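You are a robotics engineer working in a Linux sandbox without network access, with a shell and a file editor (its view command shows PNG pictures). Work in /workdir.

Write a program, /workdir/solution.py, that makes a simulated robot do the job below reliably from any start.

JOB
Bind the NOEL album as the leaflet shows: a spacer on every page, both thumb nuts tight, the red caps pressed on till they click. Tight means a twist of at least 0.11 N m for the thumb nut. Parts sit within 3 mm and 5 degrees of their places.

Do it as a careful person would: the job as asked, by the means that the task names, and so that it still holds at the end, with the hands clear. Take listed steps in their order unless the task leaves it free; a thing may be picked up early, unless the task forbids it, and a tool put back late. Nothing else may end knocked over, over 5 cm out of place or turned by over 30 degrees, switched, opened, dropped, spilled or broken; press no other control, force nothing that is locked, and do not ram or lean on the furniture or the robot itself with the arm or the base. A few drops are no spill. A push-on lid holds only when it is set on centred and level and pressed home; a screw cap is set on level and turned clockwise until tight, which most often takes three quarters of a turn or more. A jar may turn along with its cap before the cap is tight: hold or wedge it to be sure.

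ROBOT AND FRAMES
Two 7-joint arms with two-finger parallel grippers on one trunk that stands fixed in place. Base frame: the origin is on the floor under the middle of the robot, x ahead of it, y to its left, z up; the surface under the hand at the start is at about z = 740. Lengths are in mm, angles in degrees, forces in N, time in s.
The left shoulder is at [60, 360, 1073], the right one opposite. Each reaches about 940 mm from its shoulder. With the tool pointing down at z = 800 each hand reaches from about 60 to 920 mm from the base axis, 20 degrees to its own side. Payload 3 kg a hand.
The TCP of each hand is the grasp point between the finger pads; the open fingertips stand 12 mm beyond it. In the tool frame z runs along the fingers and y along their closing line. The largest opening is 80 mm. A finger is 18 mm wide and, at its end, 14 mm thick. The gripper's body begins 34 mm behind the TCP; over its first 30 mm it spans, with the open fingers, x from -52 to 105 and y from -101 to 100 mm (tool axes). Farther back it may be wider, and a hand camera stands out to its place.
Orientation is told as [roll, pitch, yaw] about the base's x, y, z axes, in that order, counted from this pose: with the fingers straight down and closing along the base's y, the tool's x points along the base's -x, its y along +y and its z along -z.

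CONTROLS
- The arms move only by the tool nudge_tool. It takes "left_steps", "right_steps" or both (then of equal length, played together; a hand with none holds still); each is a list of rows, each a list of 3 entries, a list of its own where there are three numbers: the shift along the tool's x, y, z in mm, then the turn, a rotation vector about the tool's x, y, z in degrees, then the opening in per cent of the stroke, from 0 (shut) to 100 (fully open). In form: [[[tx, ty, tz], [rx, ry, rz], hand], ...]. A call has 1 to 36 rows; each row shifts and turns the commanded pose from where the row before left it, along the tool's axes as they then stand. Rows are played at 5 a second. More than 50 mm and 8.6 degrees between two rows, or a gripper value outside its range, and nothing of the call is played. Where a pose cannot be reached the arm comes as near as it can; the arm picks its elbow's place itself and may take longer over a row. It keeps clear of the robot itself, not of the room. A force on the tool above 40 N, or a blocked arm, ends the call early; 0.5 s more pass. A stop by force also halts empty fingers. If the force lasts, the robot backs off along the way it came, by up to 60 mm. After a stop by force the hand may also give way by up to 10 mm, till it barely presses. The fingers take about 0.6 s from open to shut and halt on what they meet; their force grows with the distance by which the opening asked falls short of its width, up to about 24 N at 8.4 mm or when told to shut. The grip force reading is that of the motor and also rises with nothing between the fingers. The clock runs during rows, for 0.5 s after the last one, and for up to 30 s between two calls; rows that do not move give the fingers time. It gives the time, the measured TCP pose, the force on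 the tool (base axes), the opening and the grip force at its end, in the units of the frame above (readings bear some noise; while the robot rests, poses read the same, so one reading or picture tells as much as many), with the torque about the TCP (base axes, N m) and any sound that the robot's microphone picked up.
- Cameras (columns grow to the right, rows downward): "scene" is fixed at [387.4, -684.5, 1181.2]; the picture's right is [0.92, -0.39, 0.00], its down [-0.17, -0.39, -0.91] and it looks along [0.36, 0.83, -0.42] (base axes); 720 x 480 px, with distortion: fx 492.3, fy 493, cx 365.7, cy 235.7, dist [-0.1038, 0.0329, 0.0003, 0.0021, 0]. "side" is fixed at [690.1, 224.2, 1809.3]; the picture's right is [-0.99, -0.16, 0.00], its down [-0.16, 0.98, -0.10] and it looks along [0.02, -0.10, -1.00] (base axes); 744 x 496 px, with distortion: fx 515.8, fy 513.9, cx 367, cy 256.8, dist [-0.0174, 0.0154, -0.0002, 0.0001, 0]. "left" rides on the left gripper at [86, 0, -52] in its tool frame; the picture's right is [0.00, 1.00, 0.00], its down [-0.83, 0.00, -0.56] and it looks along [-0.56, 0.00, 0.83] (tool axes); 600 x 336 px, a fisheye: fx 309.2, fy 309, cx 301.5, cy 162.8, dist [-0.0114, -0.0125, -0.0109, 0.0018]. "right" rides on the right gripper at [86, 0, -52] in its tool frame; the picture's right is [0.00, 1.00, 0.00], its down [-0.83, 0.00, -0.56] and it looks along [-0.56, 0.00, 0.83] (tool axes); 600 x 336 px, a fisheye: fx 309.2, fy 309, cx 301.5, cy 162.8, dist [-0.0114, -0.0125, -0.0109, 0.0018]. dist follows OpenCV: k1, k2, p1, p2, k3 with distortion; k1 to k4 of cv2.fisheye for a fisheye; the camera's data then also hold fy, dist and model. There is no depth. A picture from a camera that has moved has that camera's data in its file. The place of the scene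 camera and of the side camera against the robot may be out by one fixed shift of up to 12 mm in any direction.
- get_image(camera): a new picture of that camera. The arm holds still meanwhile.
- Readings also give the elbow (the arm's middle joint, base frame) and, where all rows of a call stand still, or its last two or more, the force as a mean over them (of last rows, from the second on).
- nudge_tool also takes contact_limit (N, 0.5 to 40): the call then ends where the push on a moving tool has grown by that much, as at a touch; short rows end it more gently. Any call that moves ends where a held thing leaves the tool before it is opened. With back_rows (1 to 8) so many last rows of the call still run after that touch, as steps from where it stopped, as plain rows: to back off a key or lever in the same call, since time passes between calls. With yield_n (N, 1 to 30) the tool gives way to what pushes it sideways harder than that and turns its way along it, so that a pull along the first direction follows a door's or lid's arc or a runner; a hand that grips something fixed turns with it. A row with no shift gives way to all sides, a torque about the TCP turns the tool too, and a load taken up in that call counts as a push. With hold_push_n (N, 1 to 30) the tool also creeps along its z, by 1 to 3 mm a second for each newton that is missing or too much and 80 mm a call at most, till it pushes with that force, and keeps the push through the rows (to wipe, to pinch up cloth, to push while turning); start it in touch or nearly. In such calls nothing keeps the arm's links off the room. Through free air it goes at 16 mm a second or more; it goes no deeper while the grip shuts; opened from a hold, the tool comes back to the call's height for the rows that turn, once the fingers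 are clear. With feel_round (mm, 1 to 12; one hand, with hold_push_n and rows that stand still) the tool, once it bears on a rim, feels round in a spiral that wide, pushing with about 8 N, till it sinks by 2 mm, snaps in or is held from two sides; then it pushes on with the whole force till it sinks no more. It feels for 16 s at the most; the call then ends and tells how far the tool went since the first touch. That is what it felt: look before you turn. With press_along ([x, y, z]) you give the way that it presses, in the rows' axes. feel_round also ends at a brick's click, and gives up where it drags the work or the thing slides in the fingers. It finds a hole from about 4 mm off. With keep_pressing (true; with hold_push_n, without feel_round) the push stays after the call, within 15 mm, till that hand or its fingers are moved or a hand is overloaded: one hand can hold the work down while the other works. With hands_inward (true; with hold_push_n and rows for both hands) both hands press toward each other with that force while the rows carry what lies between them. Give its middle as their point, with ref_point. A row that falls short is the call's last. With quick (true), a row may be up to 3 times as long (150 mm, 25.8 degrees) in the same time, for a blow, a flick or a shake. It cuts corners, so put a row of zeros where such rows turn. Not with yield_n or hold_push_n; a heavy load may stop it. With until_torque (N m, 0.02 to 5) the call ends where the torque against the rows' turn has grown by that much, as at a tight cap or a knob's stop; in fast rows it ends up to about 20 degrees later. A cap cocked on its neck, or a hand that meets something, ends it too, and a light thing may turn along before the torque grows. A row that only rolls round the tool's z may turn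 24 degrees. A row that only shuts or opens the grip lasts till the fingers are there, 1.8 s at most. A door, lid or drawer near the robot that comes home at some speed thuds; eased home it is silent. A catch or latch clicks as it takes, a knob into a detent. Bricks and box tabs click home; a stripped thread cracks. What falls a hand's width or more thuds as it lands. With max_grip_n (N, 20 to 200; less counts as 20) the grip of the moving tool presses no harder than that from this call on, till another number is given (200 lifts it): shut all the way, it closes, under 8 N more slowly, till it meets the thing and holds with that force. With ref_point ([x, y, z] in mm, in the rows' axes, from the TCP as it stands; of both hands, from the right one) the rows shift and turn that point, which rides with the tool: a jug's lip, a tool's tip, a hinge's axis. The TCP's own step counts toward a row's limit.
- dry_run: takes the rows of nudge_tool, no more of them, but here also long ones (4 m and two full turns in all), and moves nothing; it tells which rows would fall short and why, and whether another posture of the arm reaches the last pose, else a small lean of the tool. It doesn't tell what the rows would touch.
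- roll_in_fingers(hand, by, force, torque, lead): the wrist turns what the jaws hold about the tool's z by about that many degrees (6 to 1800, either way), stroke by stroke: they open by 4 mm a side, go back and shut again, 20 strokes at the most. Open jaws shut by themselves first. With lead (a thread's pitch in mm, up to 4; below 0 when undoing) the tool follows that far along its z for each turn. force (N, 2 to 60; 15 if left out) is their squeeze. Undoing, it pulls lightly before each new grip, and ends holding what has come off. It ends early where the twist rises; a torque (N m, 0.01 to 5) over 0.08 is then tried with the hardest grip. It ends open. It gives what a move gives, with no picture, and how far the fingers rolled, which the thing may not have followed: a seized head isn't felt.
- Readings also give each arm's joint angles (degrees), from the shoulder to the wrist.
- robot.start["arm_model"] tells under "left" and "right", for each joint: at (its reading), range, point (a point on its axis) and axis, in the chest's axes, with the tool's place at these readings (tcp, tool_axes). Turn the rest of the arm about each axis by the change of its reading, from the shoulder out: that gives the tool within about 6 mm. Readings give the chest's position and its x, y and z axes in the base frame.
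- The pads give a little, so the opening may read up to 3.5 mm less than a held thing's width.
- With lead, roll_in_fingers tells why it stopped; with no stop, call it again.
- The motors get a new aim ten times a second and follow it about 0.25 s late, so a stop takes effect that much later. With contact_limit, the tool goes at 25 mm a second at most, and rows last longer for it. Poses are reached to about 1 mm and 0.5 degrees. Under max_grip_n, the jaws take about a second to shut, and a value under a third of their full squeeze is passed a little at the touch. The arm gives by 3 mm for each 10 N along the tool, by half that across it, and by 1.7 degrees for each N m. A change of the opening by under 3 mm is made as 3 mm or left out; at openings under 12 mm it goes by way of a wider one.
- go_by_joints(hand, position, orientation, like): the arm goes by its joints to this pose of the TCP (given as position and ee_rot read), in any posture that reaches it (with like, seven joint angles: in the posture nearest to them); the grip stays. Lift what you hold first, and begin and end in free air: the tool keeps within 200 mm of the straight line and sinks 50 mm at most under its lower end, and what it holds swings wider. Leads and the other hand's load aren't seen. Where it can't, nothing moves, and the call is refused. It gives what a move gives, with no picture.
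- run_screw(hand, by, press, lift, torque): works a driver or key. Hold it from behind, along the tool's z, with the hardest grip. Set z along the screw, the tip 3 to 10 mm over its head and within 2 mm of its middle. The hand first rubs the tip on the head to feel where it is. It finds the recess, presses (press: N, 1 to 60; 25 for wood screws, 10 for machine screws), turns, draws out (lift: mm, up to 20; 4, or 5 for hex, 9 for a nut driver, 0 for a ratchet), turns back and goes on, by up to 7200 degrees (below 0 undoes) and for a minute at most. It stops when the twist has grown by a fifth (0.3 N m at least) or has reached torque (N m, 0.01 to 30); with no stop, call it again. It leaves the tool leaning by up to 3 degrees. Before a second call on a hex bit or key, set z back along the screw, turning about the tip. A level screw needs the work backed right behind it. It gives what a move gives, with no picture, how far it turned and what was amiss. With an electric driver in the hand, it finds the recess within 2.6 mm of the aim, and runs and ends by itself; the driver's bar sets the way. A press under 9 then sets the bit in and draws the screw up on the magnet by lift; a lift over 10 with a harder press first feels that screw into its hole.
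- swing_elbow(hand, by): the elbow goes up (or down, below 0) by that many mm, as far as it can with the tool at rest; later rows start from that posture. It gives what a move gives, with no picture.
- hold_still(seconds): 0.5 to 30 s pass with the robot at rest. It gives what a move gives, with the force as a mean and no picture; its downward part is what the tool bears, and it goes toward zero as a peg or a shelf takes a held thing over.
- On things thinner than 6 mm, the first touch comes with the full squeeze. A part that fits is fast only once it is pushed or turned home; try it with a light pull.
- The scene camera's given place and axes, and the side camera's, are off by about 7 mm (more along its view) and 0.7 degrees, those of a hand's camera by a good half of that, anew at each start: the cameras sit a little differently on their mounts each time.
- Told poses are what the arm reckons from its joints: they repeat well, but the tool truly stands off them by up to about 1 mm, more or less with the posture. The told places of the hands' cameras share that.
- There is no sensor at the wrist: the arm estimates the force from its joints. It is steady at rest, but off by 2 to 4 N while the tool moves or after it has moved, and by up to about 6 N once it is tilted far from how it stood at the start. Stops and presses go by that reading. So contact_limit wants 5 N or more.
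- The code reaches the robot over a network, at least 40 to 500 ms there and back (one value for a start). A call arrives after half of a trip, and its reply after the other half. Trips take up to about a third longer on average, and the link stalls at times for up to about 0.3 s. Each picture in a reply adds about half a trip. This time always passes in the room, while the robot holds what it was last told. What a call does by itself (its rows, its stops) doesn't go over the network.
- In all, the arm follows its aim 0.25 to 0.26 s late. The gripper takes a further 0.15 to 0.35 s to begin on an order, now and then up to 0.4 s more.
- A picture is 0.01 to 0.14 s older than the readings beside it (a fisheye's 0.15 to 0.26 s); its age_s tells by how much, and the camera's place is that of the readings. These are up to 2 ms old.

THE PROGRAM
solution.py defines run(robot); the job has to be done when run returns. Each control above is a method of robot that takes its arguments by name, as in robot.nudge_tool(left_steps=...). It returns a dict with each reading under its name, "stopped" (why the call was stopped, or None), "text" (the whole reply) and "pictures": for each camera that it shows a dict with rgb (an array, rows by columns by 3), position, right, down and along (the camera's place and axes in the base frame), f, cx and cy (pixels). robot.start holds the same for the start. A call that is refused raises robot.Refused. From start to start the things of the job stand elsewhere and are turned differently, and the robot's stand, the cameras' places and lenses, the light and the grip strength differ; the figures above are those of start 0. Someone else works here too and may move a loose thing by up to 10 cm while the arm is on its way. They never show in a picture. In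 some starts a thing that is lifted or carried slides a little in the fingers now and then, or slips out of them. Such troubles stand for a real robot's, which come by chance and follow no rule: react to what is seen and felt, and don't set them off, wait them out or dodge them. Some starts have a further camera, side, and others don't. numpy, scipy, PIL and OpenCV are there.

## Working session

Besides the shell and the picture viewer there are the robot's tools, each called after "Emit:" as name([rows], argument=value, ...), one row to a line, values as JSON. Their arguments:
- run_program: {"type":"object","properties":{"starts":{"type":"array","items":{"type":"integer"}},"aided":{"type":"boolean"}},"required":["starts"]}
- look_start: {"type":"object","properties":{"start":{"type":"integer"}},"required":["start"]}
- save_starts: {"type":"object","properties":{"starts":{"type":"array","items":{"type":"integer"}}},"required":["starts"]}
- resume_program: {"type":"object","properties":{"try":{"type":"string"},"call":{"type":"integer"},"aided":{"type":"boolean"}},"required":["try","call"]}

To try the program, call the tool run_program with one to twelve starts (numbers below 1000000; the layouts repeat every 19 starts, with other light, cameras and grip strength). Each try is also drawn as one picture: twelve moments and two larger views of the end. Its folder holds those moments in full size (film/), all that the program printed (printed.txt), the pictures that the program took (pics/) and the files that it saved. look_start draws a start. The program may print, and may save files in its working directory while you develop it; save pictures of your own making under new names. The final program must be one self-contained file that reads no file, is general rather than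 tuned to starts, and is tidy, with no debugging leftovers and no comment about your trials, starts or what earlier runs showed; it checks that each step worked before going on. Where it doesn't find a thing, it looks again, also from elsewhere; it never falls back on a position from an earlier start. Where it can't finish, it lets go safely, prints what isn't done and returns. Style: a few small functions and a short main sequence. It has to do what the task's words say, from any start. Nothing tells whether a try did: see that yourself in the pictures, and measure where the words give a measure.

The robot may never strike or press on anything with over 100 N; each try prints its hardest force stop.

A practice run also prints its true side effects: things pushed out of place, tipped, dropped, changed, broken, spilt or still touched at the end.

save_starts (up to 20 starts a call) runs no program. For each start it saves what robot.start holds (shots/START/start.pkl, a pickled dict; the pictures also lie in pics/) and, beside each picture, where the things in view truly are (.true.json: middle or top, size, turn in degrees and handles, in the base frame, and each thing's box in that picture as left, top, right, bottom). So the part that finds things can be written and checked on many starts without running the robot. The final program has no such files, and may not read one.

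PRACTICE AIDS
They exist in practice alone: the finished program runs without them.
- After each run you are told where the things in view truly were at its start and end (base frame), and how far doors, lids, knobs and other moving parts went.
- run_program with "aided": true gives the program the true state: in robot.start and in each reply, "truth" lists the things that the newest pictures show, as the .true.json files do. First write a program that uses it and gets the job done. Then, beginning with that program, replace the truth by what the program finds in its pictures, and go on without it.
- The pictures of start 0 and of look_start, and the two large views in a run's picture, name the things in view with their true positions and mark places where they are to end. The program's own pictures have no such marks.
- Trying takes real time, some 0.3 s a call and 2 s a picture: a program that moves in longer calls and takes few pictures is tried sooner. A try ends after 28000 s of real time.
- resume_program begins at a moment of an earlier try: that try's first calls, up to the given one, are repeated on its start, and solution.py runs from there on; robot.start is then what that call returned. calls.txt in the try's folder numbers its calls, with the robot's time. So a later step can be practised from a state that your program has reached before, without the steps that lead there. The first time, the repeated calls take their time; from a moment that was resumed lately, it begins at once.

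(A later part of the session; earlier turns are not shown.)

View /workdir/v/all_scene.png

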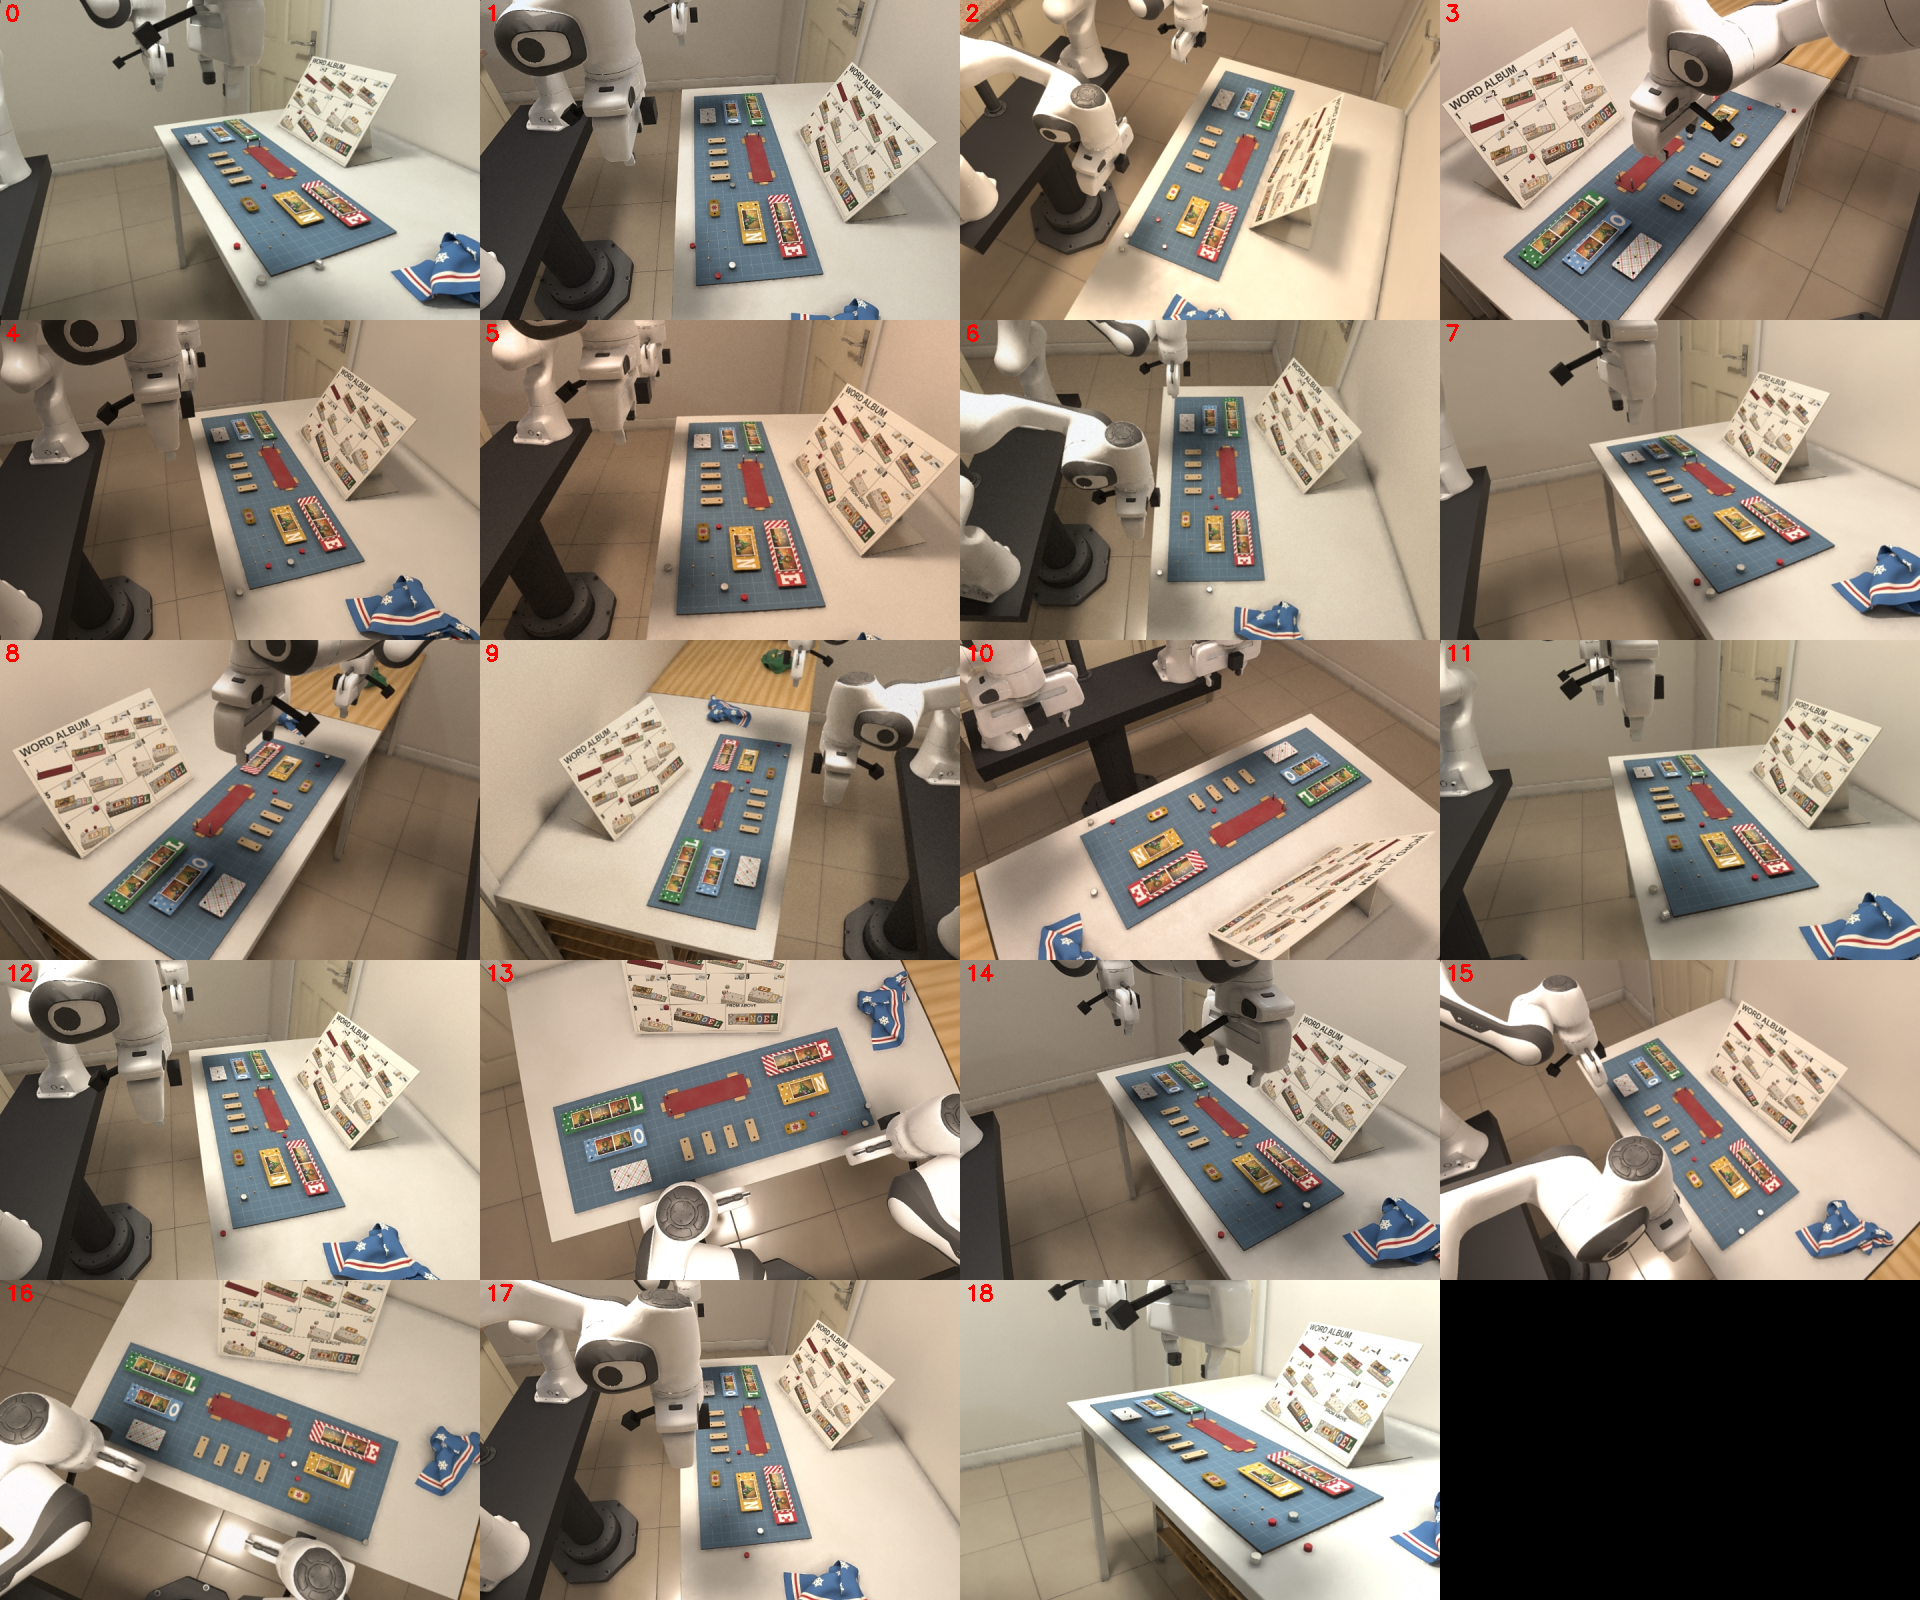

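```bash
cd /workdir; python3 -c "
import cv2,numpy as np
im=cv2.imread('shots/8/pics/000_scene.png')[60:340,0:320]
cv2.imwrite('v/a.png',cv2.resize(im,None,fx=4,fy=4,interpolation=cv2.INTER_CUBIC))
import json
for s in [13,16]:
  print(open(f'shots/{s}/pics/000_scene.json').read())
"; python3 - <<'E'
import pickle
for s in range(19):
    d=pickle.load(open(f'/workdir/shots/{s}/start.pkl','rb'))
    print(s,{k:(v['rgb'].shape[:2],v['f'],v['model']) for k,v in d['pictures'].items() if k in('left','right')}, d['pictures']['left']['dist'], d['pictures']['left']['cx'],d['pictures']['left']['cy'],[round(a-b) for a,b in zip(d['pictures']['left']['position'],d['left_position'])],d['pictures']['left']['along'], d['arm_model']['left']['point'][0])
E
```

```text
{"position": [524.3, 83.8, 1785.2], "right": [-0.2729, -0.962, 0.0], "down": [-0.9376, 0.266, -0.2242], "along": [0.2157, -0.0612, -0.9746], "f": 583.5, "cx": 365.7, "cy": 235.7, "fy": 584.3, "dist": [-0.1038, 0.0329, 0.0003, 0.0021, 0], "model": "radial", "age_s": 0.041}
{"position": [535.0, -73.1, 1791.0], "right": [0.3666, -0.9304, 0.0], "down": [-0.9073, -0.3575, -0.2214], "along": [0.206, 0.0812, -0.9752], "f": 572.1, "cx": 365.7, "cy": 235.7, "fy": 573.0, "dist": [-0.1038, 0.0329, 0.0003, 0.0021, 0], "model": "radial", "age_s": 0.043}
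0 {'right': ((336, 600), 309.2, 'fisheye'), 'left': ((336, 600), 309.2, 'fisheye')} [-0.0114 -0.0125 -0.0109  0.0018] 301.5 162.8 [-85, 0, 52] [ 5.612e-01  4.000e-04 -8.278e-01] [60.0, 360.0, 0.0]
1 {'right': ((336, 600), 309.2, 'fisheye'), 'left': ((336, 600), 309.2, 'fisheye')} [-0.0114 -0.0125 -0.0109  0.0018] 301.5 162.8 [-85, -1, 52] [ 0.5622  0.0012 -0.827 ] [60.0, 360.0, 0.0]
2 {'right': ((336, 600), 309.2, 'fisheye'), 'left': ((336, 600), 309.2, 'fisheye')} [-0.0114 -0.0125 -0.0109  0.0018] 301.5 162.8 [-87, -1, 51] [ 5.627e-01 -8.000e-04 -8.266e-01] [60.0, 360.0, 0.0]
3 {'right': ((336, 600), 309.2, 'fisheye'), 'left': ((336, 600), 309.2, 'fisheye')} [-0.0114 -0.0125 -0.0109  0.0018] 301.5 162.8 [-87, 0, 52] [ 5.602e-01 -7.000e-04 -8.283e-01] [60.0, 360.0, 0.0]
4 {'right': ((336, 600), 309.2, 'fisheye'), 'left': ((336, 600), 309.2, 'fisheye')} [-0.0114 -0.0125 -0.0109  0.0018] 301.5 162.8 [-87, -1, 52] [ 5.616e-01  8.000e-04 -8.275e-01] [60.0, 360.0, 0.0]
5 {'right': ((336, 600), 309.2, 'fisheye'), 'left': ((336, 600), 309.2, 'fisheye')} [-0.0114 -0.0125 -0.0109  0.0018] 301.5 162.8 [-86, 0, 52] [ 5.626e-01 -3.000e-04 -8.267e-01] [60.0, 360.0, 0.0]
6 {'right': ((336, 600), 309.2, 'fisheye'), 'left': ((336, 600), 309.2, 'fisheye')} [-0.0114 -0.0125 -0.0109  0.0018] 301.5 162.8 [-85, 0, 51] [ 5.618e-01 -5.000e-04 -8.273e-01] [60.0, 360.0, 0.0]
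7 {'right': ((336, 600), 309.2, 'fisheye'), 'left': ((336, 600), 309.2, 'fisheye')} [-0.0114 -0.0125 -0.0109  0.0018] 301.5 162.8 [-87, 1, 52] [ 0.5622 -0.0012 -0.827 ] [60.0, 360.0, 0.0]
8 {'right': ((336, 600), 309.2, 'fisheye'), 'left': ((336, 600), 309.2, 'fisheye')} [-0.0114 -0.0125 -0.0109  0.0018] 301.5 162.8 [-86, -1, 52] [ 0.5594 -0.0011 -0.8289] [60.0, 360.0, 0.0]
9 {'right': ((336, 600), 309.2, 'fisheye'), 'left': ((336, 600), 309.2, 'fisheye')} [-0.0114 -0.0125 -0.0109  0.0018] 301.5 162.8 [-87, 0, 52] [ 0.5612  0.001  -0.8277] [60.0, 360.0, 0.0]
10 {'right': ((336, 600), 309.2, 'fisheye'), 'left': ((336, 600), 309.2, 'fisheye')} [-0.0114 -0.0125 -0.0109  0.0018] 301.5 162.8 [-87, -1, 51] [ 0.561   0.0009 -0.8278] [60.0, 360.0, 0.0]
11 {'right': ((336, 600), 309.2, 'fisheye'), 'left': ((336, 600), 309.2, 'fisheye')} [-0.0114 -0.0125 -0.0109  0.0018] 301.5 162.8 [-86, -1, 51] [ 0.5627 -0.0014 -0.8266] [60.0, 360.0, 0.0]
12 {'right': ((336, 600), 309.2, 'fisheye'), 'left': ((336, 600), 309.2, 'fisheye')} [-0.0114 -0.0125 -0.0109  0.0018] 301.5 162.8 [-87, -1, 51] [ 5.617e-01 -2.000e-04 -8.273e-01] [60.0, 360.0, 0.0]
13 {'right': ((336, 600), 309.2, 'fisheye'), 'left': ((336, 600), 309.2, 'fisheye')} [-0.0114 -0.0125 -0.0109  0.0018] 301.5 162.8 [-87, 0, 51] [ 0.5621 -0.0012 -0.827 ] [60.0, 360.0, 0.0]
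14 {'right': ((336, 600), 309.2, 'fisheye'), 'left': ((336, 600), 309.2, 'fisheye')} [-0.0114 -0.0125 -0.0109  0.0018] 301.5 162.8 [-85, 0, 51] [ 0.5623  0.0023 -0.827 ] [60.0, 360.0, 0.0]
15 {'right': ((336, 600), 309.2, 'fisheye'), 'left': ((336, 600), 309.2, 'fisheye')} [-0.0114 -0.0125 -0.0109  0.0018] 301.5 162.8 [-87, 1, 51] [ 0.5631  0.001  -0.8265] [60.0, 360.0, 0.0]
16 {'right': ((336, 600), 309.2, 'fisheye'), 'left': ((336, 600), 309.2, 'fisheye')} [-0.0114 -0.0125 -0.0109  0.0018] 301.5 162.8 [-85, 0, 51] [ 0.562   0.0012 -0.8272] [60.0, 360.0, 0.0]
17 {'right': ((336, 600), 309.2, 'fisheye'), 'left': ((336, 600), 309.2, 'fisheye')} [-0.0114 -0.0125 -0.0109  0.0018] 301.5 162.8 [-88, 0, 52] [ 0.5629  0.0032 -0.8265] [60.0, 360.0, 0.0]
18 {'right': ((336, 600), 309.2, 'fisheye'), 'left': ((336, 600), 309.2, 'fisheye')} [-0.0114 -0.0125 -0.0109  0.0018] 301.5 162.8 [-85, 0, 52] [ 5.628e-01 -1.000e-04 -8.265e-01] [60.0, 360.0, 0.0]
```

View /workdir/v/a.png

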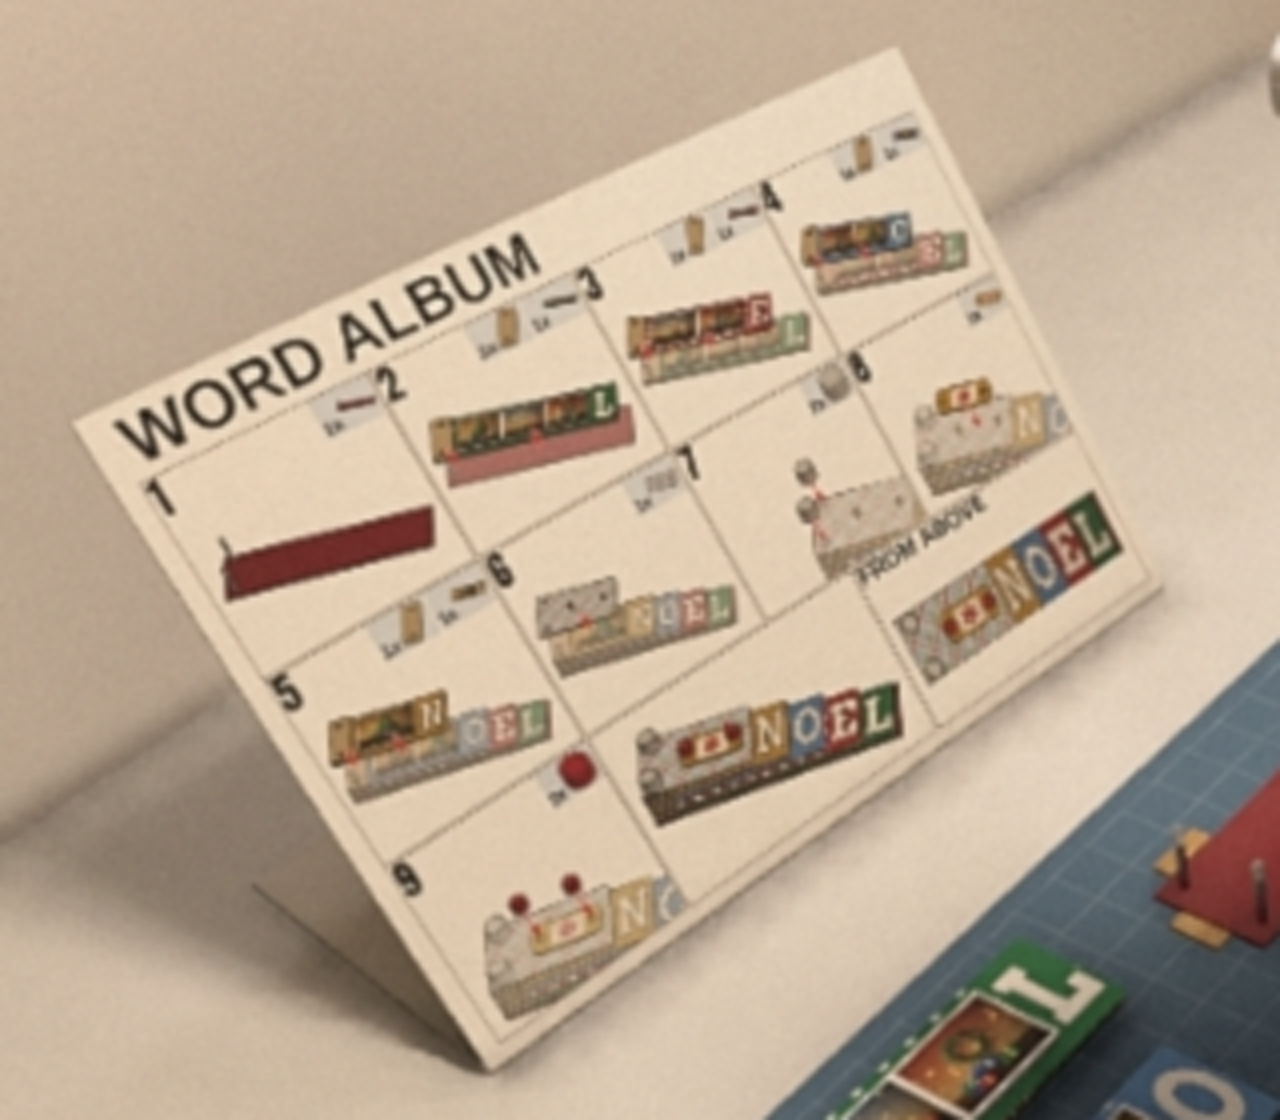

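```bash
cd /workdir; mkdir -p src; cat > src/base0.py <<'E'
import numpy as np, cv2, pickle, time
from scipy.spatial.transform import Rotation as Rot
DOWN = np.diag([-1., 1., -1.])
def rot(rpy): return Rot.from_euler('xyz', rpy, degrees=True).as_matrix() @ DOWN
class Arm:
    def __init__(s, robot, name):
        s.robot, s.name = robot, name
        s.take(robot.start); s.grip = min(100, s.width/0.8)
    def take(s, r):
        n = s.name; s.r = r
        s.p = np.array(r[n+'_position'], float); s.R = rot(r[n+'_ee_rot'])
        s.f = np.array(r[n+'_force'], float); s.width = r[n+'_width']; s.m=np.array(r[n+'_moment'])
        return r
    def rows(s, p, R, grip, step=45, turn=8, p0=None, R0=None):
        p0 = s.p if p0 is None else p0; R0 = s.R if R0 is None else R0
        d = np.array(p, float) - p0; rv = Rot.from_matrix(R0.T @ R).as_rotvec()
        n = max(1, int(np.ceil(max(np.linalg.norm(d)/step, np.degrees(np.linalg.norm(rv))/turn))))
        out = []
        for i in range(n):
            Ri = R0 @ Rot.from_rotvec(rv*i/n).as_matrix()
            out.append([(Ri.T @ d/n).tolist(), np.degrees(rv/n).tolist(), float(grip)])
        return out
    def nudge(s, rows, **k):
        return s.take(s.robot.nudge_tool(**{s.name+'_steps': rows}, **k))
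    def go(s, p, R=None, grip=None, step=45, turn=8, **k):
        if grip is not None: s.grip = grip
        rows = s.rows(p, s.R if R is None else R, s.grip, step, turn)
        for i in range(0, len(rows), 36):
            r = s.nudge(rows[i:i+36], **k)
            if r['stopped']: break
        return r
    def pic(s, tag=None):
        r = s.robot.get_image(camera=s.name); s.take(r)
        if tag:
            pickle.dump(r, open(tag+'.pkl','wb'))
        return r['pictures'][s.name]
E
cat > src/e1.py <<'E'
def run(robot):
    L, R = Arm(robot,'left'), Arm(robot,'right')
    r = R.go([600,-350,950], rot([0,0,0])); print(r['text'], list(r), list(r['pictures']))
    for i,(p,o) in enumerate([([800,235,830],[0,0,0]),([800,235,830],[0,0,-90]),([840,500,810],[0,0,0]),([655,385,810],[0,0,0]),([680,200,800],[0,0,0]),([700,200,900],[0,20,0]),
          ([900,200,950],[0,-35,0]),([900,60,950],[0,-35,0]),([880,200,860],[0,-35,0]),([880,60,860],[0,-35,0]),([600,300,950],[0,0,0])]):
        r=L.go(p, rot(o)); print(p,o,L.p,r['left_ee_rot'],L.f,r['stopped'],r['left_joint angles'], r['time'])
        L.pic(f'L{i}')
    for i,(p,o) in enumerate([([655,-70,800],[0,0,0]),([724,-5,790],[0,0,0]),([692,-298,790],[0,0,0]),([579,-289,790],[0,0,0]),([660,-240,810],[0,0,0]),([750,-90,820],[0,0,0])]):
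        r=R.go(p, rot(o)); print(p,o,R.p,r['right_ee_rot'],R.f,r['stopped'],r['right_joint angles'], r['time'])
        R.pic(f'R{i}')
    print(R.r['text'])
E
cat src/base0.py src/e1.py > solution.py
```

```text
(no output)
```

Emit:
run_program(starts=[0], aided=true)

```text
start 0: the program crashed; ended at 5 s after 3 calls; force stops 0; side effects: none; picture: runs/002_start0/film.png
truly, at the start (base frame, mm): album page middle [840.0, 420.0, 756.0], turned -90.0 degrees; spacer strip middle [680.0, 225.0, 755.0], turned -90.0 degrees; album page middle [840.0, -140.0, 756.0], turned -90.0 degrees; spacer strip middle [680.0, 165.0, 755.0], turned -90.0 degrees; album page middle [750.0, 405.0, 756.0], turned -90.0 degrees; spacer strip middle [680.0, 105.0, 755.0], turned -90.0 degrees; album page middle [750.0, -125.0, 756.0], turned -90.0 degrees; spacer strip middle [680.0, 45.0, 755.0], turned -90.0 degrees; plaid front cover middle [655.0, 385.0, 758.0], turned -90.0 degrees; label plate middle [655.0, -70.0, 754.0], turned -90.0 degrees; thumb nut middle [692.0, -298.0, 748.0], turned 28.0 degrees; brad cap middle [575.0, -187.0, 744.0], turned 163.0 degrees; thumb nut middle [579.0, -289.0, 746.0], turned -10.0 degrees; brad cap middle [724.0, -5.0, 750.0], turned -113.0 degrees; project board middle [750.0, 135.0, 746.0], turned -90.0 degrees; album back cover middle [810.0, 135.0, 765.0], turned -90.0 degrees
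truly, at the end (base frame, mm): album page middle [840.0, 420.0, 756.0], turned -90.0 degrees; spacer strip middle [680.0, 225.0, 755.0], turned -90.0 degrees; album page middle [840.0, -140.0, 756.0], turned -90.0 degrees; spacer strip middle [680.0, 165.0, 755.0], turned -90.0 degrees; album page middle [750.0, 405.0, 756.0], turned -90.0 degrees; spacer strip middle [680.0, 105.0, 755.0], turned -90.0 degrees; album page middle [750.0, -125.0, 756.0], turned -90.0 degrees; spacer strip middle [680.0, 45.0, 755.0], turned -90.0 degrees; plaid front cover middle [655.0, 385.0, 758.0], turned -90.0 degrees; label plate middle [655.0, -70.0, 754.0], turned -90.0 degrees; thumb nut middle [692.0, -298.0, 748.0], turned 28.0 degrees; brad cap middle [575.0, -187.0, 744.0], turned 163.0 degrees; thumb nut middle [579.0, -289.0, 746.0], turned -10.0 degrees; brad cap middle [724.0, -5.0, 750.0], turned -113.0 degrees; album back cover middle [810.0, 135.0, 765.0], turned -90.0 degrees; project board middle [750.0, 135.0, 746.0], turned -90.0 degrees
time: 1.7
left_position: [521.3, 274.3, 981.1]
left_ee_rot: [0.0, 0.1, 0.0]
left_force: [1.1, 1.2, -1.2]
left_moment: [0.03, 0.21, -0.04]
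left_width: 80.0
left_grasp_force: 0.1
left_joint angles: [5.9, -6.1, 4.7, 140.2, 0.7, 46.0, 10.0]
left_elbow: [107.1, 348.0, 1395.9]
right_position: [599.4, -350.7, 950.8]
right_ee_rot: [0.1, 0.0, 0.0]
right_force: [0.0, -0.1, 1.3]
right_moment: [-0.14, -0.29, -0.04]
right_width: 80.0
right_grasp_force: 0.1
right_joint angles: [2.6, 7.8, -1.6, 127.9, 0.5, 44.3, 0.6]
right_elbow: [184.9, -356.8, 1374.9]
right joints allow a turn about the tool's z of: [120.0, -210.0]
chest position: [-0.4, 0.3, 1073.1]
chest axes: [[1.0, 0.0, 0.0003], [0.0, 1.0, -0.0002], [-0.0003, 0.0002, 1.0]] ['stopped', 'text', 'time', 'left_position', 'left_ee_rot', 'left_force', 'left_moment', 'left_width', 'left_grasp_force', 'left_joint angles', 'left_elbow', 'right_position', 'right_ee_rot', 'right_force', 'right_moment', 'right_width', 'right_grasp_force', 'right_joint angles', 'right_elbow', "right joints allow a turn about the tool's z of", 'chest position', 'chest axes', 'truth', 'pictures'] []
[800, 235, 830] [0, 0, 0] [799.5 235.  830.9] [0.1, 0.3, 0.0] [0.3 2.1 0.3] None [7.4, 53.6, 3.1, 72.0, -3.1, 54.7, 11.1] 4.1
Traceback (most recent call last):
  File "solution.py", line 43, in run
    L.pic(f'L{i}')
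    ~~~~~^^^^^^^^^
  File "solution.py", line 33, in pic
    r = s.robot.get_image(camera=s.name); s.take(r)
                                          ~~~~~~^^^
  File "solution.py", line 11, in take
    s.p = np.array(r[n+'_position'], float); s.R = rot(r[n+'_ee_rot'])
                   ~^^^^^^^^^^^^^^^
KeyError: 'left_position'
```

```bash
cd /workdir; python3 - <<'E'
s=open('src/base0.py').read()
s=s.replace("r = s.robot.get_image(camera=s.name); s.take(r)","r = s.robot.get_image(camera=s.name); r['p']=s.p; r['R']=s.R; r['w']=s.width")
open('src/base0.py','w').write(s)
s=open('src/e1.py').read()
s=s.replace("; print(r['text'], list(r), list(r['pictures']))","").replace("print(R.r['text'])","r=robot.get_image(camera='left'); print(r['text'], list(r))")
open('src/e1.py','w').write(s)
E
cat src/base0.py src/e1.py > solution.py
```

```text
(no output)
```

Emit:
run_program(starts=[0], aided=true)

```text
start 0: the program ran to its end; ended at 48 s after 36 calls; force stops 0; side effects: none; picture: runs/003_start0/film.png
truly, at the start (base frame, mm): album page middle [840.0, 420.0, 756.0], turned -90.0 degrees; spacer strip middle [680.0, 225.0, 755.0], turned -90.0 degrees; album page middle [840.0, -140.0, 756.0], turned -90.0 degrees; spacer strip middle [680.0, 165.0, 755.0], turned -90.0 degrees; album page middle [750.0, 405.0, 756.0], turned -90.0 degrees; spacer strip middle [680.0, 105.0, 755.0], turned -90.0 degrees; album page middle [750.0, -125.0, 756.0], turned -90.0 degrees; spacer strip middle [680.0, 45.0, 755.0], turned -90.0 degrees; plaid front cover middle [655.0, 385.0, 758.0], turned -90.0 degrees; label plate middle [655.0, -70.0, 754.0], turned -90.0 degrees; thumb nut middle [692.0, -298.0, 748.0], turned 28.0 degrees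; brad cap middle [575.0, -187.0, 744.0], turned 163.0 degrees; thumb nut middle [579.0, -289.0, 746.0], turned -10.0 degrees; brad cap middle [724.0, -5.0, 750.0], turned -113.0 degrees; project board middle [750.0, 135.0, 746.0], turned -90.0 degrees; album back cover middle [810.0, 135.0, 765.0], turned -90.0 degrees
truly, at the end (base frame, mm): album page middle [840.0, 420.0, 756.0], turned -90.0 degrees; spacer strip middle [680.0, 225.0, 755.0], turned -90.0 degrees; album page middle [840.0, -140.0, 756.0], turned -90.0 degrees; spacer strip middle [680.0, 165.0, 755.0], turned -90.0 degrees; album page middle [750.0, 405.0, 756.0], turned -90.0 degrees; spacer strip middle [680.0, 105.0, 755.0], turned -90.0 degrees; album page middle [750.0, -125.0, 756.0], turned -90.0 degrees; spacer strip middle [680.0, 45.0, 755.0], turned -90.0 degrees; plaid front cover middle [655.0, 385.0, 758.0], turned -90.0 degrees; label plate middle [655.0, -70.0, 754.0], turned -90.0 degrees; thumb nut middle [692.0, -298.0, 748.0], turned 28.0 degrees; brad cap middle [575.0, -187.0, 744.0], turned 163.0 degrees; thumb nut middle [579.0, -289.0, 746.0], turned -10.0 degrees; brad cap middle [724.0, -5.0, 750.0], turned -113.0 degrees; project board middle [750.0, 135.0, 746.0], turned -90.0 degrees; album back cover middle [810.0, 135.0, 765.0], turned -90.0 degrees
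[800, 235, 830] [0, 0, 0] [799.5 235.  830.9] [0.1, 0.3, 0.0] [0.3 2.1 0.3] None [7.4, 53.6, 3.1, 72.0, -3.1, 54.7, 11.1] 4.1
[800, 235, 830] [0, 0, -90] [799.3 234.4 828.8] [0.4, 0.1, -90.2] [ 0.9  1.4 -0.1] None [-3.1, 54.9, 18.3, 72.7, -18.5, 54.8, -71.7] 7.8
[840, 500, 810] [0, 0, 0] [838.9 500.1 809.7] [-0.4, 0.2, 0.3] [ 2.9 -0.9 -0.2] None [-10.9, 68.0, 1.3, 48.5, -1.0, 63.7, -9.7] 11.6
[655, 385, 810] [0, 0, 0] [654.5 385.8 808.8] [0.5, -0.3, -0.1] [ 1.2 -0.2 -1.1] None [-4.0, 31.4, 1.5, 117.2, -2.4, 31.1, -0.8] 14.1
[680, 200, 800] [0, 0, 0] [681.4 200.6 800.8] [-0.1, 0.2, -0.2] [ 1.9 -0.9 -0.4] None [11.1, 38.4, 3.4, 105.5, -3.3, 36.3, 16.3] 17.3
[700, 200, 900] [0, 20, 0] [698.7 199.3 900.1] [-0.4, 19.8, 0.1] [ 2.4  3.7 -1.2] None [8.5, 42.1, 5.8, 79.3, 1.1, 77.9, 13.2] 20.1
[900, 200, 950] [0, -35, 0] [900.4 199.  949.2] [0.2, -34.6, -0.1] [ 0.1 -0.3  0.4] None [13.5, 51.4, -3.5, 70.6, -10.4, 24.6, 20.3] 23.0
[900, 60, 950] [0, -35, 0] [900.5  61.2 950.3] [0.1, -35.0, 0.1] [ 0.2  0.3 -0.8] None [24.3, 63.6, -7.0, 48.1, -11.5, 36.5, 30.4] 25.2
[880, 200, 860] [0, -35, 0] [880.8 199.7 859.9] [-0.1, -35.2, 0.0] [ 1.3 -1.1  0.2] None [14.8, 56.3, -5.6, 76.2, -12.0, 13.4, 24.0] 27.5
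[880, 60, 860] [0, -35, 0] [879.6  60.6 860.3] [0.1, -35.2, 0.1] [-0.2 -0.8  1.4] None [26.8, 65.9, -10.4, 57.8, -11.6, 24.8, 34.5] 29.8
[600, 300, 950] [0, 0, 0] [601.7 301.2 950.2] [-0.2, 0.1, -0.2] [ 2.6  0.  -2.3] None [4.2, 8.7, 2.0, 126.8, -0.2, 44.7, 6.1] 33.1
[655, -70, 800] [0, 0, 0] [656.2 -69.  798.7] [-0.2, 0.1, -0.1] [ 1.2 -1.2  2.4] None [22.6, 41.8, 3.7, 99.6, -4.1, 38.9, 28.7] 36.1
[724, -5, 790] [0, 0, 0] [723.6  -5.4 790.3] [-0.1, 0.1, 0.0] [ 0.8 -1.4  1.6] None [25.6, 58.3, 3.7, 69.8, -4.0, 52.2, 30.0] 38.1
[692, -298, 790] [0, 0, 0] [ 693.2 -297.6  789. ] [0.3, -0.3, 0.2] [ 0.9 -0.8  1.5] None [3.2, 39.0, 2.4, 106.8, -2.2, 33.9, 6.7] 40.9
[579, -289, 790] [0, 0, 0] [ 577.8 -289.7  789.5] [-0.1, 0.0, 0.1] [0.6 0.  0.5] None [5.3, 26.0, 2.1, 131.7, -2.8, 22.3, 9.8] 42.9
[660, -240, 810] [0, 0, 0] [ 660.7 -239.7  810.1] [-0.2, 0.4, -0.3] [0.7 0.4 1.7] None [8.8, 33.7, 2.6, 112.5, -2.7, 34.4, 13.5] 44.9
[750, -90, 820] [0, 0, 0] [749.5 -89.9 821.5] [0.0, -0.1, 0.1] [ 0.7 -0.5 -0.2] None [18.9, 52.1, 3.4, 76.3, -3.5, 51.5, 23.0] 47.0
taken ['stopped', 'text', 'taken', 'truth', 'pictures']
```

```bash
cd /workdir; ls runs/003_start0 runs/003_start0/pics; cat > sheet.py <<'E'
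import cv2,sys,numpy as np,pickle
def load(f):
    if f.endswith('.pkl'):
        r=pickle.load(open(f,'rb')); return list(r['pictures'].values())[0]['rgb'][...,::-1].copy()
    return cv2.imread(f)
if __name__=='__main__':
    out,cols,scale=sys.argv[1],int(sys.argv[2]),float(sys.argv[3])
    ims=[]
    for f in sys.argv[4:]:
        im=cv2.resize(load(f),None,fx=scale,fy=scale,interpolation=cv2.INTER_CUBIC if scale>=1 else cv2.INTER_AREA)
        cv2.putText(im,f.split('/')[-1][:-4],(5,14),0,0.5,(0,255,255),1); ims.append(im)
    h=max(i.shape[0] for i in ims); w=max(i.shape[1] for i in ims)
    ims=[cv2.copyMakeBorder(i,0,h-i.shape[0],0,w-i.shape[1],0) for i in ims]
    while len(ims)%cols: ims.append(ims[0]*0)
    cv2.imwrite(out,np.vstack([np.hstack(ims[i:i+cols]) for i in range(0,len(ims),cols)]))
E
cd runs/003_start0; python3 ../../sheet.py ../../v/a.png 2 1.6 L0.pkl L1.pkl L2.pkl L3.pkl L4.pkl L5.pkl;  python3 ../../sheet.py ../../v/b.png 2 1.6 L6.pkl L7.pkl L8.pkl L9.pkl; python3 ../../sheet.py ../../v/c.png 2 1.6 R?.pkl
```

```text
runs/003_start0:
L0.pkl
L1.pkl
L10.pkl
L2.pkl
L3.pkl
L4.pkl
L5.pkl
L6.pkl
L7.pkl
L8.pkl
L9.pkl
R0.pkl
R1.pkl
R2.pkl
R3.pkl
R4.pkl
R5.pkl
calls.txt
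film
film.png
pics
printed.txt
solution.py

runs/003_start0/pics:
000_left.json
000_left.png
000_right.json
000_right.png
000_scene.json
000_scene.png
000_side.json
000_side.png
003_left.json
003_left.png
006_left.json
006_left.png
008_left.json
008_left.png
011_left.json
011_left.png
013_left.json
013_left.png
016_left.json
016_left.png
018_left.json
018_left.png
021_left.json
021_left.png
023_left.json
023_left.png
025_left.json
025_left.png
028_left.json
028_left.png
030_right.json
030_right.png
032_right.json
032_right.png
035_right.json
035_right.png
037_right.json
037_right.png
040_right.json
040_right.png
042_right.json
042_right.png
043_left.json
043_left.png
```

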